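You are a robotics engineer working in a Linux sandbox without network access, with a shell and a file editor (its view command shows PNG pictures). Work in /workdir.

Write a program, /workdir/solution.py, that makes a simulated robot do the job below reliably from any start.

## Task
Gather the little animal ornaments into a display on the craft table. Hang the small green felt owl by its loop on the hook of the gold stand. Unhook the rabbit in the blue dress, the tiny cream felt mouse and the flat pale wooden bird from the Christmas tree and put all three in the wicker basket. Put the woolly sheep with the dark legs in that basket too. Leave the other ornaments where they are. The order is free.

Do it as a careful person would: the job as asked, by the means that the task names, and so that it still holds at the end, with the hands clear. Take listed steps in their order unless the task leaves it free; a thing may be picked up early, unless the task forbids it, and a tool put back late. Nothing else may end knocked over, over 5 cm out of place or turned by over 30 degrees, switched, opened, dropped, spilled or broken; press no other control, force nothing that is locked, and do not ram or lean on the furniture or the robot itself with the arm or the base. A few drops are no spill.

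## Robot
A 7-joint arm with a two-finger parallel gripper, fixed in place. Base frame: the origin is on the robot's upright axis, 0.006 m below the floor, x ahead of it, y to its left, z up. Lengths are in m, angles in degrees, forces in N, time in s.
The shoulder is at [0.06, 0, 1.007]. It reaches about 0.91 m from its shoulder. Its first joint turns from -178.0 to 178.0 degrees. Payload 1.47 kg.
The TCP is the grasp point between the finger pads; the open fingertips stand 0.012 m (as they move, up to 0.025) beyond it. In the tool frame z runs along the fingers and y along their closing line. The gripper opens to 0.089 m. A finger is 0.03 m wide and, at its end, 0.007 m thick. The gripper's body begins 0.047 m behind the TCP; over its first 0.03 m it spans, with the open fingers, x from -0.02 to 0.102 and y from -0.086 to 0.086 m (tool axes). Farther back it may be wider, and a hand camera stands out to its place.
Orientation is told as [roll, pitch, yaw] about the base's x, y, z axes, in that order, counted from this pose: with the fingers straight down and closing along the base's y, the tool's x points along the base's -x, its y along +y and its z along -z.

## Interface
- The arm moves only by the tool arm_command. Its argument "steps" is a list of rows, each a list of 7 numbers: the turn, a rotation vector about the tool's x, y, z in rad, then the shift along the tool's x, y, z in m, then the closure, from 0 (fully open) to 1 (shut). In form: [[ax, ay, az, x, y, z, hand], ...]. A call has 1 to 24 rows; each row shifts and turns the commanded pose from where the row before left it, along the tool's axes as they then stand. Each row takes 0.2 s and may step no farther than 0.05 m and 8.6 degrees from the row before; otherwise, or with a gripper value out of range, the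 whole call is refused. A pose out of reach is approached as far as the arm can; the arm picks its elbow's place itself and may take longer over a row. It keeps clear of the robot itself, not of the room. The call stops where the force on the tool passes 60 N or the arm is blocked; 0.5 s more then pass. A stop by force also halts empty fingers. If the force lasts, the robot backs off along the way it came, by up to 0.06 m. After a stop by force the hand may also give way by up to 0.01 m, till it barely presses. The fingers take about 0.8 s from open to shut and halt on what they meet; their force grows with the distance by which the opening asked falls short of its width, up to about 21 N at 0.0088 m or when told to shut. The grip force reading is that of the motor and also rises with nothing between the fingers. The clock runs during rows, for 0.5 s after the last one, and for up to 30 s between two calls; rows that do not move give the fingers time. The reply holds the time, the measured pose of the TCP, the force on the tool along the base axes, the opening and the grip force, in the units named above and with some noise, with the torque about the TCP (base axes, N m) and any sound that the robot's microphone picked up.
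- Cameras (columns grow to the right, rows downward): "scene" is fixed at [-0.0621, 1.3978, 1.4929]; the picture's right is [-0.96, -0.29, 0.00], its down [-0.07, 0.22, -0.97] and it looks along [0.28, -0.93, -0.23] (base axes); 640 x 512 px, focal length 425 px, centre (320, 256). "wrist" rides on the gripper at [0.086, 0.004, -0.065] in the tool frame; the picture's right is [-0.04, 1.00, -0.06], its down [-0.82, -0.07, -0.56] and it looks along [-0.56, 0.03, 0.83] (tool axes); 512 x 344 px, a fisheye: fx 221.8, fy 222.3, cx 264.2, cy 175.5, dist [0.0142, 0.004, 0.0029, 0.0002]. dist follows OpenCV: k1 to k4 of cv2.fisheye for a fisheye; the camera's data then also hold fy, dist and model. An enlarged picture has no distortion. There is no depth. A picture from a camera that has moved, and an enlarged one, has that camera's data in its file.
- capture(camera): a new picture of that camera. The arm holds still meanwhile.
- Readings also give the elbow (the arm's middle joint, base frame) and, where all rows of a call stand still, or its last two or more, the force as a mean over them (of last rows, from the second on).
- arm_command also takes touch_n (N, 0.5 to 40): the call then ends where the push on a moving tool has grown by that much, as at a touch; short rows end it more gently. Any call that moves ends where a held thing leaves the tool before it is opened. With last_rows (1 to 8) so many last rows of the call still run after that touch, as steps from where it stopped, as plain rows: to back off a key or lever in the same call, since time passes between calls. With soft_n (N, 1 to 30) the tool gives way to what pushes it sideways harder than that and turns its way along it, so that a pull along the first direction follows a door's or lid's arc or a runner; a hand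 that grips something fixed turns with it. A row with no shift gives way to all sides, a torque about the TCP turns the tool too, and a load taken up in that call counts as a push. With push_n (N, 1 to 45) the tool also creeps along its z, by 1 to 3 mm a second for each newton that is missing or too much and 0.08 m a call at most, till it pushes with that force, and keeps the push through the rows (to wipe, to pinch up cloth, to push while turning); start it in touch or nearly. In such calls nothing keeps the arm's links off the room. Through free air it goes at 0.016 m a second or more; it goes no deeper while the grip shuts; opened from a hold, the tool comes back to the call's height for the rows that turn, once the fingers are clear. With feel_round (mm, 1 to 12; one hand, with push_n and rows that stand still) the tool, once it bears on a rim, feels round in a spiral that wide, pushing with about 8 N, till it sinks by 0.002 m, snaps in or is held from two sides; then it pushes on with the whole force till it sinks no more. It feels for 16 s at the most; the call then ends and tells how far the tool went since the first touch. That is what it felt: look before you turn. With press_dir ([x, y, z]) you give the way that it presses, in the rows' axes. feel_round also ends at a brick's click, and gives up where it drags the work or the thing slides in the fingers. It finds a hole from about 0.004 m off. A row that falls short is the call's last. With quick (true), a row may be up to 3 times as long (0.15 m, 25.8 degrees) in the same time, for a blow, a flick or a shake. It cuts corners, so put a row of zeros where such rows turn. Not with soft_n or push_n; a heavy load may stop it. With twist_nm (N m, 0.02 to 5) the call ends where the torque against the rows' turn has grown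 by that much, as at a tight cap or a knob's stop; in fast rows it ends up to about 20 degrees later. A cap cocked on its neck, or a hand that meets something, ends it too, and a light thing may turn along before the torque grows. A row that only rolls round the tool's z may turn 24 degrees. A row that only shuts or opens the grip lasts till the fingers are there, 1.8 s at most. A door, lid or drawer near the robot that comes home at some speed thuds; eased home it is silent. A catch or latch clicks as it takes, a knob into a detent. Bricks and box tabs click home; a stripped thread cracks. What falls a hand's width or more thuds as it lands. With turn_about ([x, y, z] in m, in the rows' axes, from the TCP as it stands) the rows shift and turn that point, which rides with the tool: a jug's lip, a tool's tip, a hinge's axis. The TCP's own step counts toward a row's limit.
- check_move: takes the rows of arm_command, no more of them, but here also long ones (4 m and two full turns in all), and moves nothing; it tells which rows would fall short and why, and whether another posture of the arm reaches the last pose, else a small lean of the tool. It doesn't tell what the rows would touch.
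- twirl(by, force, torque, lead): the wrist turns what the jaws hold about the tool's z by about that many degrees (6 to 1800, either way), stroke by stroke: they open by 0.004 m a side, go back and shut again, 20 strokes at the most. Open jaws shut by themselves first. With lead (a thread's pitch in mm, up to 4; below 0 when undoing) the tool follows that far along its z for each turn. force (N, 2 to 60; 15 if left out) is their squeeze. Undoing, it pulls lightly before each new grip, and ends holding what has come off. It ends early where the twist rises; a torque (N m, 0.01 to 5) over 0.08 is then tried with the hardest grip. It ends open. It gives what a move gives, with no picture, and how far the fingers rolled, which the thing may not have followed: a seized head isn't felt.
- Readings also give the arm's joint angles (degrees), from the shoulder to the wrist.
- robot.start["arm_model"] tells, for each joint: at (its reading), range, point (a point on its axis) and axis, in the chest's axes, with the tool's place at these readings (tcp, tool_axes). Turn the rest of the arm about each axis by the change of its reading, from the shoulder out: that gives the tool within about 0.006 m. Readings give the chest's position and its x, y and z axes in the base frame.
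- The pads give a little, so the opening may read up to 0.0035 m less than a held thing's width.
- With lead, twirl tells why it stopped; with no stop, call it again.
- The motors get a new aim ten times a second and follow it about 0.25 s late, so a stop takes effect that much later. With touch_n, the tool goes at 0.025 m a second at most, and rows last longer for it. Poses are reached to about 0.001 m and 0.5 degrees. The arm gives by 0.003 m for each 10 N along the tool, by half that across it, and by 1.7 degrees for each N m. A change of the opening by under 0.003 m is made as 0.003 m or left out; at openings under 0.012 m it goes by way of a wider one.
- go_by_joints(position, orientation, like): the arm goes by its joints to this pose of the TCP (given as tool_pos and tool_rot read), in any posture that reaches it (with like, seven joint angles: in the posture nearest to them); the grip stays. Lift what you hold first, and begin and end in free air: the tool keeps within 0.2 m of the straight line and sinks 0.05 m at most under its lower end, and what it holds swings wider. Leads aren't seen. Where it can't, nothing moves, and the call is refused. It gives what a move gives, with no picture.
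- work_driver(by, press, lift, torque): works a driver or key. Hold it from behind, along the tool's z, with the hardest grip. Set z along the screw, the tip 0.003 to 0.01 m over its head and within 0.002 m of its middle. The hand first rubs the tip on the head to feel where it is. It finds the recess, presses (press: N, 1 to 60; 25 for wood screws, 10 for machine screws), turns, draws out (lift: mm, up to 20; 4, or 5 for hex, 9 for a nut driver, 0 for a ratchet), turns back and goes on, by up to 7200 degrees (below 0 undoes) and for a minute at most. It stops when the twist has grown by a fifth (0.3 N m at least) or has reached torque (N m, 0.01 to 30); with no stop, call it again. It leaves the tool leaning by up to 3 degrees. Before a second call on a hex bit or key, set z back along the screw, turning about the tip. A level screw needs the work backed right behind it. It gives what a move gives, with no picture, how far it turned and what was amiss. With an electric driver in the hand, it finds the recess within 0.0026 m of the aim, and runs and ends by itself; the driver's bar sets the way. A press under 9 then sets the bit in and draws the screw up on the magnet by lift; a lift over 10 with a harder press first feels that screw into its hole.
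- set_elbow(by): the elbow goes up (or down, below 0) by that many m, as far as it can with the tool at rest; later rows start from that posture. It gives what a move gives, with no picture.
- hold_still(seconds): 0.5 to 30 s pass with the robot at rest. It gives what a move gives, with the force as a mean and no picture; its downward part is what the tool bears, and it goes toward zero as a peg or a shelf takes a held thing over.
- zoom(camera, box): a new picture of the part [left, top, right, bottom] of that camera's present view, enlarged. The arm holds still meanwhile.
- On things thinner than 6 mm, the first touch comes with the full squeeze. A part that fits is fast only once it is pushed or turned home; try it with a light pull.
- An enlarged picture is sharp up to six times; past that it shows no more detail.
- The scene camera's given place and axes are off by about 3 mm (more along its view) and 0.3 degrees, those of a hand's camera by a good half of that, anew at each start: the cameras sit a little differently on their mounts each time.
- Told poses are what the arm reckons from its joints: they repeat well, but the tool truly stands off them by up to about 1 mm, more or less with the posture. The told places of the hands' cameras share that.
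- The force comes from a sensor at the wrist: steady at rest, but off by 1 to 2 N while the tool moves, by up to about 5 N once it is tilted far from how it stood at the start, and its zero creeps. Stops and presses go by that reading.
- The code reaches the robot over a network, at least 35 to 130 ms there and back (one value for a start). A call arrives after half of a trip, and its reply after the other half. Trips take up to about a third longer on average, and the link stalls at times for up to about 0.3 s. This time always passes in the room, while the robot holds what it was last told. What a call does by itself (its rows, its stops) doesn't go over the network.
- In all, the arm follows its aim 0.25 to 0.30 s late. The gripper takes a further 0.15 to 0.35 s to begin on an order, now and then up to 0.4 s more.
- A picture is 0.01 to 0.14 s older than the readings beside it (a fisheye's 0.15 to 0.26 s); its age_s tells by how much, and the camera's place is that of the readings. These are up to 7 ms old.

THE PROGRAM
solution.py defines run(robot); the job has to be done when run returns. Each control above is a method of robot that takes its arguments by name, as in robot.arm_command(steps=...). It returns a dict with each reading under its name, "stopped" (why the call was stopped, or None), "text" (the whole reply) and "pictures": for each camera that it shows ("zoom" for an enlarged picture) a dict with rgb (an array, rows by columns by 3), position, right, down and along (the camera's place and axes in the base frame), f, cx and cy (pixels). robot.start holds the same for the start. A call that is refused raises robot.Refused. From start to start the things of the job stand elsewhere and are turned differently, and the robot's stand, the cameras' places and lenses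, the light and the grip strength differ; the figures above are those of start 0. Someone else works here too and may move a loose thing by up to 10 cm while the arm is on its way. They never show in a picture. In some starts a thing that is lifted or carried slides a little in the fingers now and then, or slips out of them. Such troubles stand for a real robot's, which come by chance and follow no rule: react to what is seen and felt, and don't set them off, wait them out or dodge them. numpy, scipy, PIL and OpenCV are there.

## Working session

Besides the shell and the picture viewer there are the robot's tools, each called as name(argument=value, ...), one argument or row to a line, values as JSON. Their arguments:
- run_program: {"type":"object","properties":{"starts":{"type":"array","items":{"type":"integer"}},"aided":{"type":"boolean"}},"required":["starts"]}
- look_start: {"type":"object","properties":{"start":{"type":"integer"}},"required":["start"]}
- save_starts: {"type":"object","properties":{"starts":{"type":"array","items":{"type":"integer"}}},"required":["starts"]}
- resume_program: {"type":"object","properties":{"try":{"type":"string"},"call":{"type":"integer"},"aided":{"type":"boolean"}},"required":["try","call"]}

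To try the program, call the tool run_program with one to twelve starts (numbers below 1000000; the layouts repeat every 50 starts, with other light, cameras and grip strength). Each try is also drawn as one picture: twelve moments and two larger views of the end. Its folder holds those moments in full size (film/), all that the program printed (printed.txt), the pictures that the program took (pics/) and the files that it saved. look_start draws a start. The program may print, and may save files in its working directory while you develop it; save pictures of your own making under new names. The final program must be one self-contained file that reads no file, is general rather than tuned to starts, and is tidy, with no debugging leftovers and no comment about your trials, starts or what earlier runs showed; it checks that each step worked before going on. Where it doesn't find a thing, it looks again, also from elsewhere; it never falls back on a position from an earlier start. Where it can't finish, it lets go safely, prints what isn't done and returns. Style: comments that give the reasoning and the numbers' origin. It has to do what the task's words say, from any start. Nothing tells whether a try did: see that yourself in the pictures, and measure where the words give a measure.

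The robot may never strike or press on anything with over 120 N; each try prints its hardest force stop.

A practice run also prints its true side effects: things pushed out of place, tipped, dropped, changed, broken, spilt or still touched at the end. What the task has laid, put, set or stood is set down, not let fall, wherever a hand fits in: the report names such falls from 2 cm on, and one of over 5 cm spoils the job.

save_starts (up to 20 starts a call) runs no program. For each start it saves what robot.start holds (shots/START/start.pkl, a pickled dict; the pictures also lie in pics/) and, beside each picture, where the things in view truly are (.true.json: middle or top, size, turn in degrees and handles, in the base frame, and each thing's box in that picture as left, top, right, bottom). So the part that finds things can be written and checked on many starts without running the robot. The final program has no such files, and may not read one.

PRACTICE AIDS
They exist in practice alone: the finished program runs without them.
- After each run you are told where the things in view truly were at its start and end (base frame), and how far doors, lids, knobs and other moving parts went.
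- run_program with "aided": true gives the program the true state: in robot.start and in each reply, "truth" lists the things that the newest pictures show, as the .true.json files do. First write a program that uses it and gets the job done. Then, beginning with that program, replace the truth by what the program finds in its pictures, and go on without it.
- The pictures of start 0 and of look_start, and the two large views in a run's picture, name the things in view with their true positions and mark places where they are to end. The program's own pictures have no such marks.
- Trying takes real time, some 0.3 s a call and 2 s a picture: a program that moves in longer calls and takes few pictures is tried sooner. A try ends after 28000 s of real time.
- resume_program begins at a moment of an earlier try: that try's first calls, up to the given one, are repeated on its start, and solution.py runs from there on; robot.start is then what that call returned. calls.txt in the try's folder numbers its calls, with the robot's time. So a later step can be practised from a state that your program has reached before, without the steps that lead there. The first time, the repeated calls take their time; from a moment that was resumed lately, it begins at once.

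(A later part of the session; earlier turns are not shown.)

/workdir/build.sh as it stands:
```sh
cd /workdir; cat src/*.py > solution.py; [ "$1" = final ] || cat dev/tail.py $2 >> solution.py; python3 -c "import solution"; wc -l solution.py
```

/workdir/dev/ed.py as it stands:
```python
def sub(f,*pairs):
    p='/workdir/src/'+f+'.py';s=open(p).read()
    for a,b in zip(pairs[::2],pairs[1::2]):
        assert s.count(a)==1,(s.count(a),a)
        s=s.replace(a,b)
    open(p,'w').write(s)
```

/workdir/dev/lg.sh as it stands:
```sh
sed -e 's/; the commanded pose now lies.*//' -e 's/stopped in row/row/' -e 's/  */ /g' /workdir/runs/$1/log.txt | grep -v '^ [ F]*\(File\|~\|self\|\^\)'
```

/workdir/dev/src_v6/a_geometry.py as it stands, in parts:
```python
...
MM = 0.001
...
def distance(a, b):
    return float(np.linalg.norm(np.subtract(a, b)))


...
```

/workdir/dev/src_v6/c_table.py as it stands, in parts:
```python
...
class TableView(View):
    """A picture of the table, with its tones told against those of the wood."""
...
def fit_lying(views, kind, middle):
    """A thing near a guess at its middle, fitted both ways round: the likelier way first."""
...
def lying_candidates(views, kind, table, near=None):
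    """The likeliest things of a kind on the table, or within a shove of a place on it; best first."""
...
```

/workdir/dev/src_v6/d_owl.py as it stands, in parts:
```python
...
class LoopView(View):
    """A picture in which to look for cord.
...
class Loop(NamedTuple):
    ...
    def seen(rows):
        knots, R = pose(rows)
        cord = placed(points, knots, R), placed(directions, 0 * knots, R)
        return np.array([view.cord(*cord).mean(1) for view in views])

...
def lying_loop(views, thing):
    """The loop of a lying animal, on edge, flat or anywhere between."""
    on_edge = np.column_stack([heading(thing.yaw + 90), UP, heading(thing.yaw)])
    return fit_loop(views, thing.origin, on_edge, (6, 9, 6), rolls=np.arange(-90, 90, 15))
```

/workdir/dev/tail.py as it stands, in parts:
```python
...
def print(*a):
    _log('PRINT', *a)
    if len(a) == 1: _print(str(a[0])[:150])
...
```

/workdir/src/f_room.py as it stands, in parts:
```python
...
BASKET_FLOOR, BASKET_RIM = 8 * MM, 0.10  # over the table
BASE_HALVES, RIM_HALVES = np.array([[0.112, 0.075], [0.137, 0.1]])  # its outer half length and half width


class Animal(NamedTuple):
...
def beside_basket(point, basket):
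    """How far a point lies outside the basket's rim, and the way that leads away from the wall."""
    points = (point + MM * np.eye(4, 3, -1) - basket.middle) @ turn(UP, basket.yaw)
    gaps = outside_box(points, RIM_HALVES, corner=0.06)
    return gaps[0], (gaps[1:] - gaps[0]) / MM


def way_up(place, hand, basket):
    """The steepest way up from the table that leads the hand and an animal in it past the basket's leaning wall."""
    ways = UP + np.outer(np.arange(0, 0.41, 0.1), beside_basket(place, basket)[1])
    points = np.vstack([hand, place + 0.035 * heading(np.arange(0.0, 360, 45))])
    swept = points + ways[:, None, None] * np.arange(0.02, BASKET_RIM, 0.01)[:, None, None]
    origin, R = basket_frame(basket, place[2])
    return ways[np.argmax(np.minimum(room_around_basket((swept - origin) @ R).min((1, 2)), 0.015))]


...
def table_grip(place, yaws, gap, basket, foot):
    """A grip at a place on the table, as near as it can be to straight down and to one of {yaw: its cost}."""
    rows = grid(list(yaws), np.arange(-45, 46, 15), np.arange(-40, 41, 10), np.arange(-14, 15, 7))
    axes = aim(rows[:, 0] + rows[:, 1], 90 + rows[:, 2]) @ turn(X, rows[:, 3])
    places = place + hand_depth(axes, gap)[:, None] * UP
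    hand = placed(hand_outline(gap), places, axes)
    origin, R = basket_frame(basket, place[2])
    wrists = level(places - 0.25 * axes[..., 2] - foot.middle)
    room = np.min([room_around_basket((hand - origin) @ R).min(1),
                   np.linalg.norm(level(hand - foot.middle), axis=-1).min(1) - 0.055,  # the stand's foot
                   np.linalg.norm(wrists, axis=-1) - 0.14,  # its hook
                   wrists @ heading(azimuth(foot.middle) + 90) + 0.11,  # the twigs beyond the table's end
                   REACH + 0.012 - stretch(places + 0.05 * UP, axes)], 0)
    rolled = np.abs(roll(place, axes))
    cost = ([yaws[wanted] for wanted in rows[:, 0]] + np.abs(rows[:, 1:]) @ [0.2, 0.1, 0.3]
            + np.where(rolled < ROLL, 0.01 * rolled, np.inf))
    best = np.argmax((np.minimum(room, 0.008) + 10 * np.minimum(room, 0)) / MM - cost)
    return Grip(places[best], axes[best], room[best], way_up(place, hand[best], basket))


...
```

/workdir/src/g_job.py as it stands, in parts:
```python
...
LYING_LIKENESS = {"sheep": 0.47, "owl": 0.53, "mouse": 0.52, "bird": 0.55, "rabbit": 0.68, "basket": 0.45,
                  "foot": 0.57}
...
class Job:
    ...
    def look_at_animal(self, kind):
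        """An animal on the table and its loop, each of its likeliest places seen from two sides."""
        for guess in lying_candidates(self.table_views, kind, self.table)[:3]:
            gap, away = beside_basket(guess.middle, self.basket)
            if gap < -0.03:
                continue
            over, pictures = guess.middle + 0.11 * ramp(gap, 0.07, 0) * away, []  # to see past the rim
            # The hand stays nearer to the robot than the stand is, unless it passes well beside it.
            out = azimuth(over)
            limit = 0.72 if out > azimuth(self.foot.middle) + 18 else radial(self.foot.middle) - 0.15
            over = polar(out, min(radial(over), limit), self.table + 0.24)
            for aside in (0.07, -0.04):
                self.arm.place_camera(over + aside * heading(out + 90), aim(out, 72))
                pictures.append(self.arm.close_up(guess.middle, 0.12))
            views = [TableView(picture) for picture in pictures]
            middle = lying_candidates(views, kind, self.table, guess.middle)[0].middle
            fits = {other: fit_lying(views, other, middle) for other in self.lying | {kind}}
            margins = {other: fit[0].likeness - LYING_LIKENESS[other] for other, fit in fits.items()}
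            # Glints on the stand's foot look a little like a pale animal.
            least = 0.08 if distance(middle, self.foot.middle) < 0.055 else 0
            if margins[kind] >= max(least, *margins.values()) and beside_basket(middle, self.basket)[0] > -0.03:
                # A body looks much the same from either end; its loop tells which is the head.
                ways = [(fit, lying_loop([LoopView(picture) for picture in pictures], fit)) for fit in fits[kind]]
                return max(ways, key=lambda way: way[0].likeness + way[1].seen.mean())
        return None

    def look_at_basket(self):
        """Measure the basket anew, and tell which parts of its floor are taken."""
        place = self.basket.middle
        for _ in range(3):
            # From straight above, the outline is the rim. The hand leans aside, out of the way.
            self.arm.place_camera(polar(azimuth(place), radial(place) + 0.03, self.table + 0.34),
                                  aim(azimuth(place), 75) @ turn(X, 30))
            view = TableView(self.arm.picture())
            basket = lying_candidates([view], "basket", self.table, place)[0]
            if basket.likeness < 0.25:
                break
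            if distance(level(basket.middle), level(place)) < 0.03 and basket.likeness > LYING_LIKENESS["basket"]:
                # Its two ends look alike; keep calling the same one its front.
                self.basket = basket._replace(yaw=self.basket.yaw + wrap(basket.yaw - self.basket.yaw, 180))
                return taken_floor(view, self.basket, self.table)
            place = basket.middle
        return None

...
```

run_program(
  starts=[153,152,160,167,173,176],
)

```text
start 153: the program ran to its end; ended at 309 s after 175 calls; force stops 0; side effects: none; picture: runs/044_start153/film.png
truly, at the start (base frame, m): felt owl ornament middle [0.524, 0.017, 0.772], turned 4.0 degrees; display stand hook top [0.719, 0.054, 1.061], turned -158.0 degrees; wicker basket middle [0.461, 0.336, 0.807], turned -65.0 degrees; felt rabbit ornament middle [0.268, -0.561, 1.589], turned -87.0 degrees; felt mouse ornament middle [0.303, -0.487, 1.517], turned -87.0 degrees; felt sheep ornament middle [0.405, -0.018, 0.771], turned 5.0 degrees
truly, at the end (base frame, m): felt owl ornament middle [0.715, 0.064, 1.022], turned 144.0 degrees; display stand hook top [0.719, 0.054, 1.061], turned -158.0 degrees; wooden bird ornament middle [0.265, -0.476, 1.39], turned -87.0 degrees; wicker basket middle [0.461, 0.336, 0.807], turned -65.0 degrees; felt rabbit ornament middle [0.268, -0.561, 1.589], turned -87.0 degrees; felt mouse ornament middle [0.303, -0.487, 1.517], turned -87.0 degrees; felt sheep ornament middle [0.475, 0.338, 0.779], turned -68.0 degrees
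truly, parts that move: green fold-out ornament cover turns from 0 (shut) to 355 (open) degrees: -0 at the start, -0 to -0 on the way, -0 at the end
owl True
sheep True

start 152: the program ran to its end; ended at 573 s after 395 calls; force stops 0; side effects: none; picture: runs/044_start152/film.png
truly, at the start (base frame, m): felt owl ornament middle [0.391, 0.318, 0.782], turned 48.0 degrees; display stand hook top [0.502, 0.495, 1.071], turned -152.0 degrees; wooden bird ornament middle [0.532, -0.219, 1.399], turned -45.0 degrees; wicker basket middle [0.162, 0.462, 0.817], turned -10.0 degrees; felt rabbit ornament middle [0.591, -0.28, 1.598], turned -45.0 degrees; felt mouse ornament middle [0.568, -0.202, 1.526], turned -45.0 degrees; felt sheep ornament middle [0.317, 0.207, 0.781], turned 53.0 degrees; large lace bow middle [0.442, -0.322, 1.135], turned -45.0 degrees; teal paper honeycomb ball middle [0.695, 0.002, 1.311], turned -45.0 degrees; large ribbon bow middle [0.465, -0.401, 1.247], turned -45.0 degrees; pink paper honeycomb drop middle [0.503, -0.393, 1.072], turned -45.0 degrees
truly, at the end (base frame, m): felt owl ornament middle [0.28, 0.342, 0.782], turned -154.0 degrees; display stand hook top [0.502, 0.495, 1.071], turned -152.0 degrees; wooden bird ornament middle [0.532, -0.219, 1.399], turned -45.0 degrees; wicker basket middle [0.161, 0.463, 0.817], turned -11.0 degrees; felt rabbit ornament middle [0.591, -0.28, 1.598], turned -45.0 degrees; felt mouse ornament middle [0.568, -0.202, 1.526], turned -45.0 degrees; felt sheep ornament middle [0.166, 0.499, 0.789], turned -139.0 degrees
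truly, parts that move: green fold-out ornament cover turns from 0 (shut) to 355 (open) degrees: -0 at the start, -0 to -0 on the way, -0 at the end
trouble it slipped from the fingers
The owl: the owl was not seen on the table.
The owl: the owl was not seen on the table.
The owl: the owl was not seen on the table.
The owl: the owl was not seen on the table.
The owl: the owl was not seen on the table.
owl False
sheep True

start 160: the program ran to its end; ended at 368 s after 203 calls; force stops 0; side effects: none; picture: runs/044_start160/film.png
truly, at the start (base frame, m): felt owl ornament middle [0.407, 0.583, 0.78], turned 53.0 degrees; display stand hook top [0.491, 0.744, 1.069], turned -114.0 degrees; wooden bird ornament middle [0.592, 0.059, 1.398], turned -40.0 degrees; wicker basket middle [0.181, 0.68, 0.816], turned -14.0 degrees; felt rabbit ornament middle [0.656, 0.003, 1.597], turned -40.0 degrees; felt mouse ornament middle [0.626, 0.079, 1.525], turned -40.0 degrees; felt sheep ornament middle [0.352, 0.474, 0.779], turned 54.0 degrees; large lace bow middle [0.511, -0.051, 1.133], turned -40.0 degrees; large ribbon bow middle [0.54, -0.128, 1.246], turned -40.0 degrees; pink paper honeycomb drop middle [0.577, -0.117, 1.071], turned -40.0 degrees; knitted skate ornament middle [0.608, -0.17, 1.332], turned -40.0 degrees; white paper honeycomb drop middle [0.569, -0.229, 1.056], turned -40.0 degrees; large bead garland middle [0.733, -0.123, 1.23]
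truly, at the end (base frame, m): felt owl ornament middle [0.48, 0.748, 1.03], turned -172.0 degrees; display stand hook top [0.491, 0.744, 1.069], turned -114.0 degrees; wooden bird ornament middle [0.592, 0.059, 1.398], turned -40.0 degrees; wicker basket middle [0.181, 0.681, 0.816], turned -14.0 degrees; felt rabbit ornament middle [0.656, 0.003, 1.597], turned -40.0 degrees; felt mouse ornament middle [0.626, 0.079, 1.525], turned -40.0 degrees; felt sheep ornament middle [0.174, 0.701, 0.787], turned 170.0 degrees
truly, parts that move: right table drawer slides from 0 (shut) to 320 (open) mm: 0 at the start, 0 to 0 on the way, 0 at the end; green fold-out ornament cover turns from 0 (shut) to 355 (open) degrees: -0 at the start, -0 to -0 on the way, -0 at the end
trouble the arm fell short of a pose
owl True
trouble the arm fell short of a pose
sheep True

start 167: the program ran to its end; ended at 450 s after 265 calls; force stops 0; side effects: none; picture: runs/044_start167/film.png
truly, at the start (base frame, m): felt owl ornament middle [0.561, 0.004, 0.778], turned 0.0 degrees; display stand hook top [0.765, 0.052, 1.067], turned -163.0 degrees; wicker basket middle [0.503, 0.251, 0.812], turned -85.0 degrees; felt rabbit ornament middle [0.266, -0.555, 1.595], turned -91.0 degrees; felt mouse ornament middle [0.307, -0.484, 1.523], turned -91.0 degrees; felt sheep ornament middle [0.44, -0.023, 0.777], turned 2.0 degrees
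truly, at the end (base frame, m): felt owl ornament middle [0.762, 0.06, 1.028], turned 132.0 degrees; display stand hook top [0.764, 0.052, 1.067], turned -163.0 degrees; wicker basket middle [0.504, 0.251, 0.812], turned -85.0 degrees; felt rabbit ornament middle [0.266, -0.555, 1.595], turned -91.0 degrees; felt mouse ornament middle [0.307, -0.484, 1.523], turned -91.0 degrees; felt sheep ornament middle [0.519, 0.245, 0.785], turned 103.0 degrees
truly, parts that move: green fold-out ornament cover turns from 0 (shut) to 355 (open) degrees: -0 at the start, -0 to -0 on the way, -0 at the end
The owl: the fingers shut on nothing.
The owl: it has to be taken anew where there is more room.
owl True
sheep True

start 173: the program ran to its end; ended at 433 s after 249 calls; force stops 0; side effects: none; picture: runs/044_start173/film.png
truly, at the start (base frame, m): felt owl ornament middle [0.53, -0.026, 0.783], turned 2.0 degrees; display stand hook top [0.769, 0.01, 1.072], turned 162.0 degrees; wicker basket middle [0.477, 0.141, 0.817], turned 172.0 degrees; felt rabbit ornament middle [0.232, -0.582, 1.6], turned -92.0 degrees; felt mouse ornament middle [0.273, -0.511, 1.528], turned -92.0 degrees; felt sheep ornament middle [0.41, -0.051, 0.782], turned 1.0 degrees
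truly, at the end (base frame, m): felt owl ornament middle [0.772, 0.02, 1.033], turned 101.0 degrees; display stand hook top [0.769, 0.01, 1.072], turned 162.0 degrees; wicker basket middle [0.525, 0.135, 0.817], turned 173.0 degrees; felt rabbit ornament middle [0.232, -0.582, 1.6], turned -92.0 degrees; felt mouse ornament middle [0.273, -0.511, 1.528], turned -92.0 degrees; felt sheep ornament middle [0.467, 0.194, 0.807], turned -157.0 degrees
truly, parts that move: green fold-out ornament cover turns from 0 (shut) to 355 (open) degrees: -0 at the start, -0 to -0 on the way, -0 at the end
owl True
The sheep: it slipped from the fingers.
The sheep: it was not seen in the basket.
sheep True

start 176: the program ran to its end; ended at 605 s after 395 calls; force stops 0; side effects: owl on the floor; picture: runs/044_start176/film.png
truly, at the start (base frame, m): felt owl ornament middle [0.548, -0.026, 0.782], turned -1.0 degrees; display stand hook top [0.737, 0.015, 1.071], turned -165.0 degrees; wooden bird ornament middle [0.249, -0.494, 1.4], turned -92.0 degrees; wicker basket middle [0.49, 0.18, 0.818], turned 92.0 degrees; felt rabbit ornament middle [0.243, -0.579, 1.599], turned -92.0 degrees; felt mouse ornament middle [0.285, -0.509, 1.527], turned -92.0 degrees; felt sheep ornament middle [0.427, -0.05, 0.782], turned 1.0 degrees
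truly, at the end (base frame, m): display stand hook top [0.737, 0.015, 1.071], turned -165.0 degrees; wooden bird ornament middle [0.249, -0.494, 1.4], turned -92.0 degrees; wicker basket middle [0.49, 0.18, 0.818], turned 92.0 degrees; felt rabbit ornament middle [0.243, -0.579, 1.599], turned -92.0 degrees; felt mouse ornament middle [0.285, -0.509, 1.527], turned -92.0 degrees; felt sheep ornament middle [0.524, 0.181, 0.789], turned -69.0 degrees
truly, parts that move: right table drawer slides from 0 (shut) to 320 (open) mm: 0 at the start, 0 to 0 on the way, 0 at the end; green fold-out ornament cover turns from 0 (shut) to 355 (open) degrees: -0 at the start, -0 to -0 on the way, -0 at the end; brown fold-out ornament cover turns from 0 (shut) to 355 (open) degrees: 354.8 at the start, 354.8 to 354.8 on the way, 354.8 at the end
trouble it slipped from the fingers
The owl: the owl was not seen on the table.
The owl: the owl was not seen on the table.
The owl: the owl was not seen on the table.
The owl: the owl was not seen on the table.
The owl: the owl was not seen on the table.
owl False
trouble it slipped from the fingers
sheep True
```

```bash
cd /workdir; sh dev/lg.sh 044_start176 | grep -B12 -A2 -m1 "slipped" | cut -c1-200; echo; sh dev/lg.sh 044_start152 | grep -B4 -A2 -m1 "slipped" | cut -c1-200;  sh dev/lg.sh 044_start152 | sed -n '/--- owl/,/not seen/p' | grep -E "owl|look_at_animal" | cut -c1-130 | head -40
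```

```text
 FIT Loop lying_loop knot=[ 0.549 -0.034 0.789] seen=[0.669 0.726]
 FIT Loop lying_loop knot=[0.554 0.015 0.786] seen=[0.121 0.039]
25 pick_up:1299 t42 [ 0.555 -0.058 0.915] [ 2 8 -9 116 1 56 87] [-0.1 0. -0.1] 0.058 0.0
 FIT Lying fit:owl/1 likeness=0.74 middle=[ 0.548 -0.013 0.789] yaw=264.99 origin=[ 0.546 -0.039 0.789]
27 pick_up:1305 t47 [ 0.552 -0.03 0.846] [ 4 14 -8 122 2 45 89] [ 0.2 -0.2 0. ] 0.058 0.1
28 pick_up:1307 t50 [ 0.549 -0.006 0.79 ] [ 6 20 -6 124 3 37 91] [-0.3 0.1 1. ] 0.058 0.3 row 15: TOUCH
29 pick_up:1312 t51 [ 0.55 -0.006 0.796] [ 6 19 -7 124 3 37 92] [-0.1 0. 0. ] 0.058 0.1
30 take:789 t53 [ 0.55 -0.006 0.796] [ 6 19 -6 124 4 37 91] [-0.1 -0.1 0.4] 0.0159 28.1
31 take:790 t54 [ 0.55 -0.006 0.796] [ 6 19 -6 124 4 37 91] [ 0. -0.1 0.4] 0.0159 28.3
32 pick_up:1315 t56 [ 0.552 -0.03 0.845] [ 4 14 -8 122 2 45 90] [ 0. 0.1 -0.7] 0.0168 27.4
33 pick_up:1315 t59 [ 0.555 -0.058 0.915] [ 2 8 -10 116 2 56 87] [ 0.3 -0.1 0. ] 0.0159 27.8
34 _run:1627 t62 [ 0.526 -0.051 0.919] [ -1 3 -5 122 0 56 3] [ 0.1 -0.5 0. ] 0.0 12.5
PRINT trouble it slipped from the fingers
35 to_table:1133 t62 [ 0.525 -0.05 0.92 ] [ -1 3 -5 122 0 56 3] [ 0.2 -0.1 0. ] 0.0 22.6 heard: thud, thud, thud row 1: the held thing left the tool; the commanded pose is now the measured one
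36 to_table:1133 t64 [ 0.525 -0.05 0.92 ] [ -1 3 -5 122 0 56 3] [ 0.2 -0.2 0. ] 0.0 22.9 heard: thud

32 pick_up:1315 t50 [0.377 0.33 0.839] [ 40 8 7 130 -2 42 94] [-0.4 -0.2 -0.3] 0.0149 25.6
33 pick_up:1315 t52 [0.376 0.33 0.909] [ 39 2 7 125 0 54 93] [-0.4 -0.3 -0.2] 0.0149 25.9
34 _run:1627 t55 [0.357 0.323 0.919] [ 39 -3 8 128 0 54 17] [-0.5 -0.3 0.1] 0.0149 26.4
35 _run:1627 t59 [0.357 0.323 0.833] [ 39 6 9 134 -2 40 19] [-0.3 -0.2 0.6] 0.0 19.0 heard: thud row 18: the held thing left the tool; the commanded pose is now the measured one
PRINT trouble it slipped from the fingers
36 to_table:1133 t62 [0.261 0.369 1.22 ] [ 44 -4 16 79 1 105 -1] [-0.6 -0.1 0.1] 0.0 18.9
37 untwist:809 t63 [0.261 0.369 1.22 ] [ 57 -4 4 78 0 105 0] [-0.6 -0.2 -0.1] 0.0 18.3
PRINT --- owl
 FIT Lying owl/4 likeness=0.55 middle=[0.292 0.303 0.785] yaw=200.65 origin=[0.269 0.294 0.785]
 FIT Lying owl/4 likeness=0.48 middle=[0.314 0.217 0.79 ] yaw=248.67 origin=[0.304 0.193 0.79 ]
66 look_at_animal:1192 t113 [0.206 0.29 0.922] [ 54 -40 13 164 6 38 10] [0.1 0.4 0.2] 0.0888 0.0
68 look_at_animal:1192 t115 [0.292 0.221 0.921] [ 46 -41 -4 166 0 38 -7] [-0.4 0.4 0.6] 0.0888 0.0
 FIT Lying owl/2 likeness=0.7 middle=[0.313 0.217 0.783] yaw=407.96 origin=[0.33 0.236 0.783]
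 FIT Lying owl/2 likeness=0.62 middle=[0.291 0.302 0.783] yaw=22.37 origin=[0.314 0.312 0.783]
 FIT Lying fit:owl/2 likeness=0.69 middle=[0.313 0.217 0.783] yaw=55.78 origin=[0.327 0.238 0.783]
70 look_at_animal:1192 t116 [0.221 0.236 0.921] [ 50 -53 12 171 5 44 14] [0.3 0.4 0.4] 0.0888 0.0
72 look_at_animal:1192 t118 [0.292 0.152 0.921] [ 37 -55 -6 172 -3 46 -6] [-0.3 0.6 0.3] 0.0888 0.1
 FIT Lying owl/2 likeness=0.7 middle=[0.313 0.218 0.779] yaw=42.28 origin=[0.331 0.235 0.779]
 FIT Lying owl/2 likeness=0.58 middle=[0.29 0.303 0.783] yaw=383.01 origin=[0.313 0.313 0.783]
 FIT Lying fit:owl/2 likeness=0.7 middle=[0.313 0.219 0.78 ] yaw=403.92 origin=[0.331 0.236 0.78 ]
74 look_at_animal:1192 t123 [0.192 0.653 0.92 ] [ 70 29 11 92 -12 42 14] [ 0. 0.5 -0.1] 0.0888 0.1
76 look_at_animal:1192 t124 [0.298 0.618 0.922] [58 28 12 94 -7 41 1] [ 0.2 -0.1 0. ] 0.0888 0.1
 FIT Lying owl/2 likeness=0.43 middle=[0.214 0.66 0.771] yaw=205.44 origin=[0.191 0.649 0.771]
 FIT Lying owl/2 likeness=0.42 middle=[0.229 0.739 0.771] yaw=494.22 origin=[0.211 0.757 0.771]
 FIT Lying fit:owl/2 likeness=0.43 middle=[0.213 0.66 0.769] yaw=207.04 origin=[0.191 0.648 0.769]
 FIT Lying owl/4 likeness=0.64 middle=[0.314 0.218 0.788] yaw=414.43 origin=[0.329 0.239 0.788]
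 FIT Lying owl/4 likeness=0.57 middle=[0.293 0.303 0.786] yaw=202.31 origin=[0.269 0.294 0.786]
88 look_at_animal:1192 t144 [0.221 0.235 0.921] [ 45 -53 16 170 11 45 10] [-0.2 0.3 0.7] 0.0888 0.1
90 look_at_animal:1192 t145 [0.293 0.153 0.921] [ 33 -55 -2 172 3 45 -10] [-0.2 0.2 0.8] 0.0888 0.0
 FIT Lying owl/2 likeness=0.7 middle=[0.313 0.218 0.781] yaw=43.15 origin=[0.332 0.235 0.781]
 FIT Lying owl/2 likeness=0.57 middle=[0.291 0.302 0.782] yaw=388.29 origin=[0.313 0.314 0.782]
 FIT Lying fit:owl/2 likeness=0.7 middle=[0.313 0.218 0.78 ] yaw=43.33 origin=[0.331 0.236 0.78 ]
92 look_at_animal:1192 t148 [0.204 0.293 0.921] [ 49 -41 19 164 12 38 7] [-0.1 0.5 0.5] 0.0888 0.1
94 look_at_animal:1192 t149 [0.291 0.223 0.921] [ 41 -41 2 165 6 38 -12] [-0.4 0.5 0.3] 0.0888 0.2
 FIT Lying owl/2 likeness=0.71 middle=[0.314 0.218 0.783] yaw=409.49 origin=[0.33 0.237 0.783]
 FIT Lying owl/2 likeness=0.62 middle=[0.291 0.303 0.783] yaw=382.27 origin=[0.314 0.313 0.783]
 FIT Lying fit:owl/2 likeness=0.71 middle=[0.313 0.218 0.783] yaw=48.5 origin=[0.33 0.237 0.783]
96 look_at_animal:1192 t152 [0.221 0.404 0.921] [ 46 -15 23 146 4 31 8] [-0.1 0.6 0.3] 0.0888 0.0
98 look_at_animal:1192 t154 [0.315 0.347 0.921] [ 43 -15 11 147 8 31 -11] [-0.4 0.7 0.3] 0.0888 0.0
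 FIT Lying owl/2 likeness=0.0 middle=[0.355 0.695 0.784] yaw=0.0 origin=[0.38 0.695 0.784]
 FIT Lying owl/2 likeness=0.0 middle=[0.36 0.74 0.784] yaw=0.0 origin=[0.385 0.74 0.784]
 FIT Lying fit:owl/2 likeness=0.0 middle=[0.355 0.695 0.784] yaw=0.0 origin=[0.38 0.695 0.784]
PRINT The owl: the owl was not seen on the table.
```

```bash
cd /workdir; python3 - <<'E'
import glob,re,numpy as np
for f in sorted(glob.glob('runs/0[1-4]*/log.txt')):
    L=open(f).read().split('\n')
    for i,l in enumerate(L):
        if 'PRINT' in l and 'slipped' in l:
            j=max(j for j in range(i) if re.match(r'\d+ \w',L[j]))
            p=np.array(re.search(r'\[([^\]]*)\]',L[j]).group(1).split(),float)
            k=[m for m in (re.search(r'fit:(\w+)/1|FIT Lying (sheep|owl)/2',x) for x in L[:i]) if m]
            kind=(re.search(r'The (\w+):',l) or k[-1]); kind=[g for g in kind.groups() if g][0]
            nx=[m for m in (re.search(r'FIT Lying '+kind+r'/4 likeness=(\S+) middle=\[([^\]]*)\]',x) for x in L[i:]) if m]
            if nx: q=np.array(nx[0].group(2).split(),float); print(f[5:18],kind,L[j].split()[1],'h',round(p[2]-q[2],2),'scatter',np.round(100*(q-p)[:2]),nx[0].group(1))
            else: print(f[5:18],kind,'-')
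E
```

```text
019_start60/l owl look_at_stand:982 h 0.39 scatter [2. 3.] 0.65
025_start100/ owl hang_owl:1223 h 0.14 scatter [10.  4.] 0.68
025_start101/ owl hang_owl:1237 h 0.24 scatter [-1. -7.] 0.69
025_start119/ rabbit -Traceback (most recent call last):
  File "<stdin>", line 9, in <module>
IndexError: list index out of range
```

```bash
cd /workdir; cat > dev/scatter.py <<'E'
import glob,re,numpy as np
for f in sorted(glob.glob('/workdir/runs/0[3-9]*/log.txt')):
    L=open(f).read().split('\n')
    for i,l in enumerate(L):
        if 'PRINT' in l and 'slipped' in l:
          try:
            j=max(j for j in range(i) if re.match(r'\d+ \w',L[j]))
            p=np.array(re.search(r'\[([^\]]*)\]',L[j]).group(1).split(),float)
            k=[m for m in (re.search(r'fit:(\w+)/1|FIT Lying (sheep|owl)/2',x) for x in L[:i]) if m]
            kind=(re.search(r'The (\w+):',l) or k[-1]); kind=[g for g in kind.groups() if g][0]
            nx=[m for m in (re.search(r'FIT Lying '+kind+r'/4 likeness=(\S+) middle=\[([^\]]*)\]',x) for x in L[i:]) if m]
            if nx: q=np.array(nx[0].group(2).split(),float); print(f[14:26],kind,L[j].split()[1],'h',round(p[2]-q[2],2),'scatter',np.round(100*(q-p)[:2]),nx[0].group(1))
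            else: print(f[14:26],kind,'-')
          except IndexError: pass
E
python3 dev/scatter.py
```

```text
031_start102 owl hang_owl:1262 h 0.13 scatter [-62.  36.] 0.33
031_start105 sheep pick_up:1083 h 0.11 scatter [ 1. -1.] 0.75
031_start112 owl hang_owl:1262 h 0.13 scatter [-6. -0.] 0.66
031_start116 sheep lay_in_basket:1093 h 0.15 scatter [11.  3.] 0.46
033_start152 owl _run:1508 h 0.12 scatter [-6.  1.] 0.53
033_start152 owl pick_up:1144 h 0.13 scatter [ -4. -11.] 0.52
033_start157 sheep -
035_start116 owl hang_owl:1331 h 0.14 scatter [-3.  4.] 0.57
036_start215 sheep lay_in_basket:1173 h 0.13 scatter [ 7. -3.] 0.69
037_start277 sheep pick_up:1273 h 0.1 scatter [ 0. -1.] 0.72
037_start277 sheep lay_in_basket:1283 h 0.13 scatter [ 7. -6.] 0.71
038_start324 sheep pick_up:1273 h 0.05 scatter [1. 0.] 0.73
041_start372 sheep lay_in_basket:1293 h 0.13 scatter [ 4. -2.] 0.7
041_start373 owl pick_up:1283 h 0.12 scatter [ 9. 45.] 0.36
041_start377 sheep lay_in_basket:1293 h 0.13 scatter [ 5. -4.] 0.73
044_start152 owl _run:1627 h 0.05 scatter [-6. -2.] 0.55
044_start173 sheep pick_up:1315 h 0.13 scatter [-2.  3.] 0.65
044_start176 owl _run:1627 h 0.13 scatter [-9.  1.] 0.56
044_start176 sheep _run:1627 h 0.13 scatter [-8.  7.] 0.6
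```

```bash
cd /workdir/dev; python3 - <<'E'
from ed import *
sub('f_room',
'''.min((1, 2)), 0.015))]''','''.min((1, 2)), CLEARANCE))]''',
'''np.minimum(room, 0.008) + 10''','''np.minimum(room, CLEARANCE) + 10''',
'''  # its outer half length and half width
''','''  # its outer half length and half width
CLEARANCE = 8 * MM  # about twice the error of the basket's measured place
''')
s=open('/workdir/src/g_job.py').read()
a=s.index('            views = [TableView(picture) for picture in pictures]\n'); b=s.index('    def look_at_basket(')
sub('g_job', s[a:b],
'''            found = self.recognise(kind, pictures, guess.middle)
            if found:
                return found
        return None

    def recognise(self, kind, pictures, near):
        """The animal and its loop, if close pictures show something more like it than like any other."""
        views = [TableView(picture) for picture in pictures]
        for _, middle, _, _ in lying_candidates(views, kind, self.table, near):
            fits = {other: fit_lying(views, other, middle) for other in self.lying | {kind}}
            margins = {other: fit[0].likeness - LYING_LIKENESS[other] for other, fit in fits.items()}
            # Glints on the stand's foot look a little like a pale animal.
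            least = 0.08 if distance(middle, self.foot.middle) < 0.055 else 0
            if margins[kind] >= max(least, *margins.values()) and beside_basket(middle, self.basket)[0] > -0.03:
                # A body looks much the same from either end; its loop tells which is the head.
                ways = [(fit, lying_loop([LoopView(picture) for picture in pictures], fit)) for fit in fits[kind]]
                return max(ways, key=lambda way: way[0].likeness + way[1].seen.mean())
        return None

''')
E
cd ..; sh build.sh dev dev/x10.py; sh dev/lg.sh 044_start167 | sed -n '/--- owl/,/owl True/p' | grep -E "fit:owl|Loop lying|pick_up|take|PRINT|fingertips|stroke" | cut -c1-130 | head -50; ls runs/044_start167/*look_at_animal*; cd dev; python3 pk.py 4 330 044_start167/*look_at_animal
```

```text
1649 solution.py
PRINT --- owl
 FIT Lying fit:owl/2 likeness=0.69 middle=[0.552 0.074 0.783] yaw=9.64 origin=[0.577 0.078 0.783]
 FIT Loop lying_loop knot=[0.576 0.078 0.781] seen=[0.588 0.393]
 FIT Loop lying_loop knot=[0.528 0.072 0.792] seen=[0.155 0.146]
71 pick_up:1299 t118 [0.554 0.025 0.916] [ 8 4 -19 128 55 52 -105] [-0.1 0.3 0.7] 0.0581 0.0
72 pick_up:1305 t123 [0.553 0.054 0.847] [ 9 12 -15 130 66 46 -115] [-0.5 0.6 0.5] 0.0581 0.0
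73 pick_up:1307 t126 [0.552 0.07 0.807] [ 9 18 -13 130 74 43 -121] [-0.2 0.5 1. ] 0.0581 0.0 row 11: TOUCH
74 pick_up:1312 t126 [0.552 0.07 0.81 ] [ 10 17 -13 130 74 43 -120] [-0.4 0.4 0.6] 0.0581 0.0
75 take:789 t128 [0.552 0.07 0.81 ] [ 9 17 -13 130 74 43 -120] [-0.5 0.8 0.9] 0.02 27.2
76 take:790 t129 [0.554 0.07 0.812] [ 9 17 -13 130 74 43 -121] [2. 1.4 5.4] 0.0 22.5
PRINT The owl: the fingers shut on nothing.
 FIT Lying fit:owl/2 likeness=0.69 middle=[0.558 0.065 0.781] yaw=46.58 origin=[0.575 0.084 0.781]
 FIT Loop lying_loop knot=[0.575 0.084 0.777] seen=[0.516 0.555]
 FIT Loop lying_loop knot=[0.535 0.055 0.775] seen=[0.106 0.165]
115 pick_up:1299 t196 [0.562 0.018 0.915] [ 10 3 -20 130 59 46 -101] [-0.4 0.5 0.9] 0.0581 0.1
 FIT Lying fit:owl/1 likeness=0.74 middle=[0.558 0.064 0.781] yaw=48.7 origin=[0.575 0.083 0.781]
117 pick_up:1305 t200 [0.559 0.043 0.847] [ 11 11 -17 132 72 40 -113] [-0.1 0.5 0.5] 0.0581 0.0
118 pick_up:1307 t204 [0.556 0.066 0.794] [ 12 18 -13 131 82 38 -121] [-0.6 0.8 2.3] 0.0581 0.1 row 14: TOUCH
119 pick_up:1312 t205 [0.556 0.066 0.797] [ 12 18 -13 131 82 38 -121] [-0.2 0.6 1.1] 0.0581 0.0
120 take:789 t206 [0.556 0.065 0.797] [ 12 18 -13 131 82 38 -121] [0.2 0.4 1.5] 0.0152 27.8
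121 take:790 t208 [0.556 0.066 0.797] [ 12 18 -13 131 82 38 -120] [0.2 0.3 1.7] 0.0148 28.0
122 pick_up:1315 t209 [0.559 0.044 0.846] [ 10 11 -16 132 72 40 -113] [0. 0.5 0.7] 0.0148 28.3
123 pick_up:1315 t212 [0.562 0.019 0.914] [ 8 3 -18 130 59 46 -102] [0. 0.5 0.9] 0.0148 28.0
PRINT The owl: it has to be taken anew where there is more room.
 FIT Lying fit:owl/2 likeness=0.67 middle=[ 0.446 -0.013 0.776] yaw=173.24 origin=[ 0.421 -0.01 0.776]
 FIT Lying fit:owl/2 likeness=0.77 middle=[0.497 0.516 0.778] yaw=134.83 origin=[0.479 0.534 0.778]
 FIT Loop lying_loop knot=[0.479 0.533 0.78 ] seen=[0.52 0.551]
 FIT Loop lying_loop knot=[0.513 0.498 0.78 ] seen=[0.106 0.089]
161 pick_up:1299 t274 [0.497 0.516 0.904] [ 36 49 25 58 -19 76 -77] [-0.4 0.2 0. ] 0.0577 0.0
 FIT Lying fit:owl/1 likeness=0.79 middle=[0.5 0.513 0.778] yaw=135.75 origin=[0.482 0.531 0.778]
163 pick_up:1305 t278 [0.498 0.515 0.833] [ 36 52 24 65 -21 66 -75] [-0.2 -0.2 0.2] 0.0577 0.1
164 pick_up:1307 t281 [0.497 0.515 0.787] [ 36 55 23 67 -22 61 -74] [-0.4 -0.4 1. ] 0.0577 0.3 row 12: TOUCH
165 pick_up:1312 t282 [0.496 0.515 0.792] [ 36 55 23 68 -22 62 -74] [-0.1 -0.2 0. ] 0.0577 0.1
166 take:789 t284 [0.496 0.516 0.792] [ 36 55 23 68 -22 62 -74] [-0.1 -0.2 0.5] 0.0152 27.8
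167 take:790 t284 [0.496 0.516 0.792] [ 36 55 23 68 -22 62 -74] [-0.2 0.1 0.3] 0.0152 28.1
168 pick_up:1315 t286 [0.498 0.515 0.833] [ 36 52 24 66 -21 66 -75] [-0.2 0.3 0.4] 0.0152 27.8
169 pick_up:1315 t288 [0.497 0.516 0.904] [ 36 49 25 58 -19 76 -77] [-0.2 0. 0.2] 0.0152 28.5
PRINT owl True
runs/044_start167/022_look_at_animal_w.pkl
runs/044_start167/024_look_at_animal_w.pkl
runs/044_start167/068_look_at_animal_w.pkl
runs/044_start167/070_look_at_animal_w.pkl
runs/044_start167/112_look_at_animal_w.pkl
runs/044_start167/114_look_at_animal_w.pkl
runs/044_start167/154_look_at_animal_w.pkl
runs/044_start167/156_look_at_animal_w.pkl
runs/044_start167/158_look_at_animal_w.pkl
runs/044_start167/160_look_at_animal_w.pkl
runs/044_start167/198_look_at_animal_w.pkl
runs/044_start167/200_look_at_animal_w.pkl
runs/044_start167/238_look_at_animal_w.pkl
runs/044_start167/240_look_at_animal_w.pkl
```

View /workdir/pics/m.png

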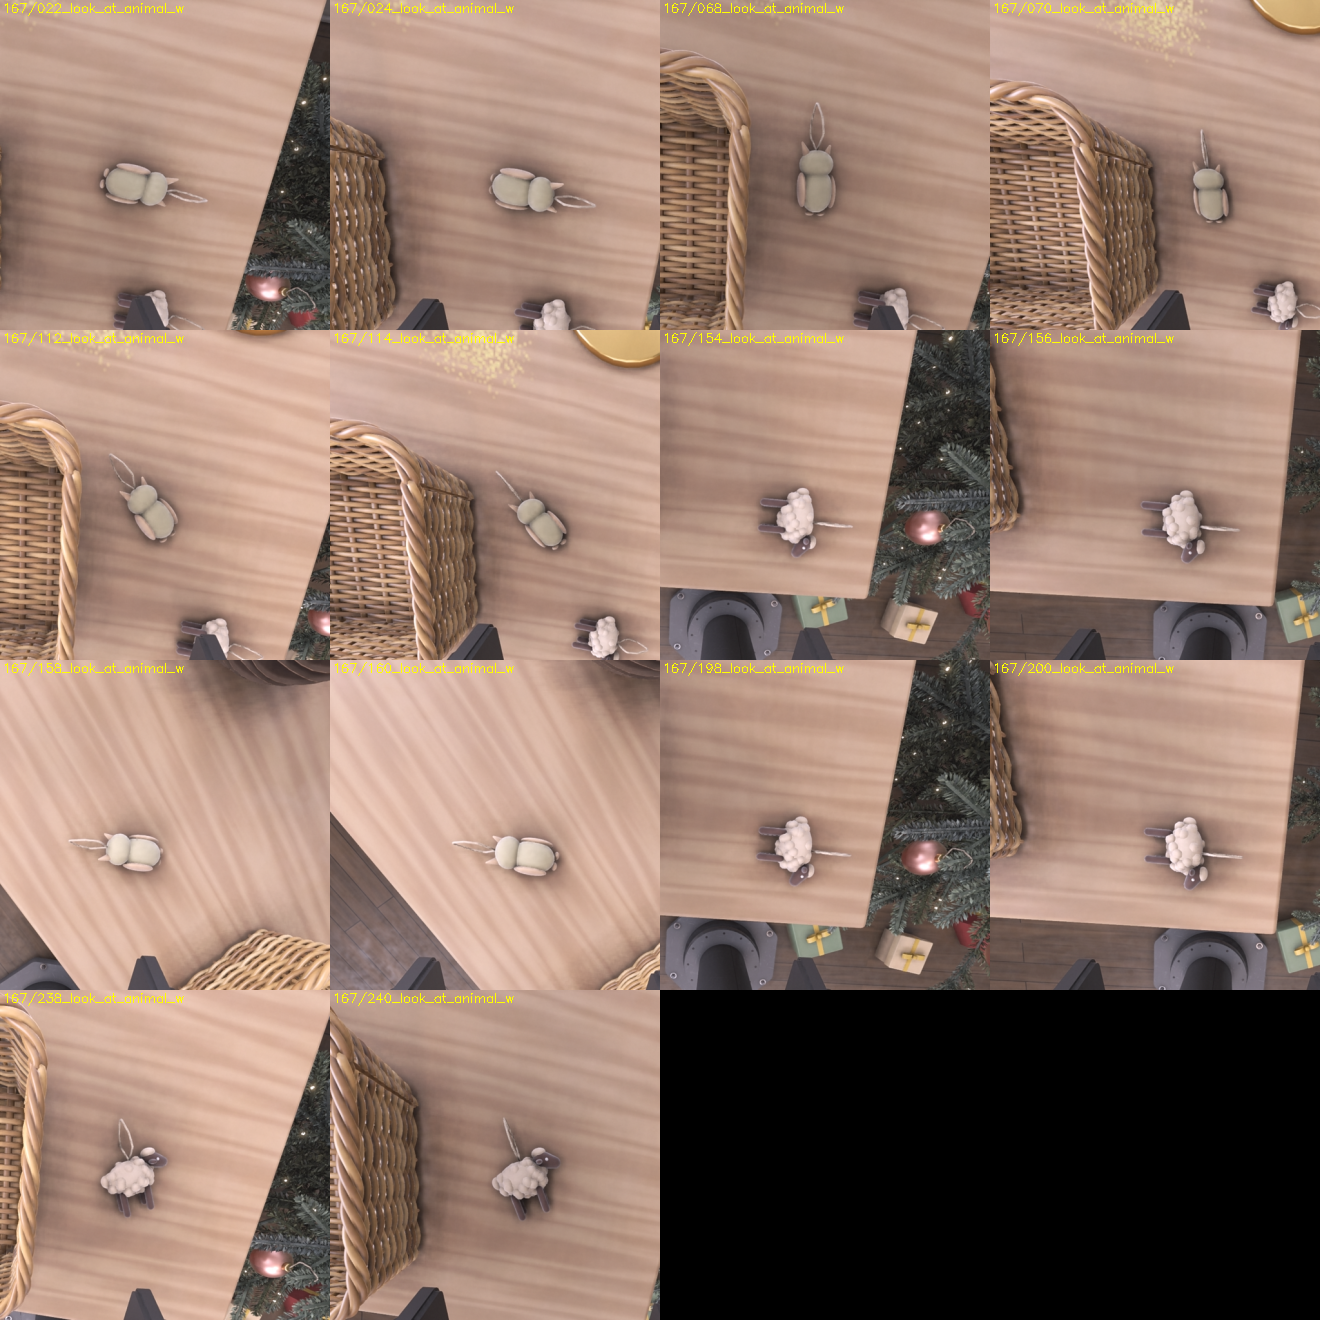

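```bash
cd /workdir; cp -r src dev/src_v7; sh build.sh
```

```text
1619 solution.py
```

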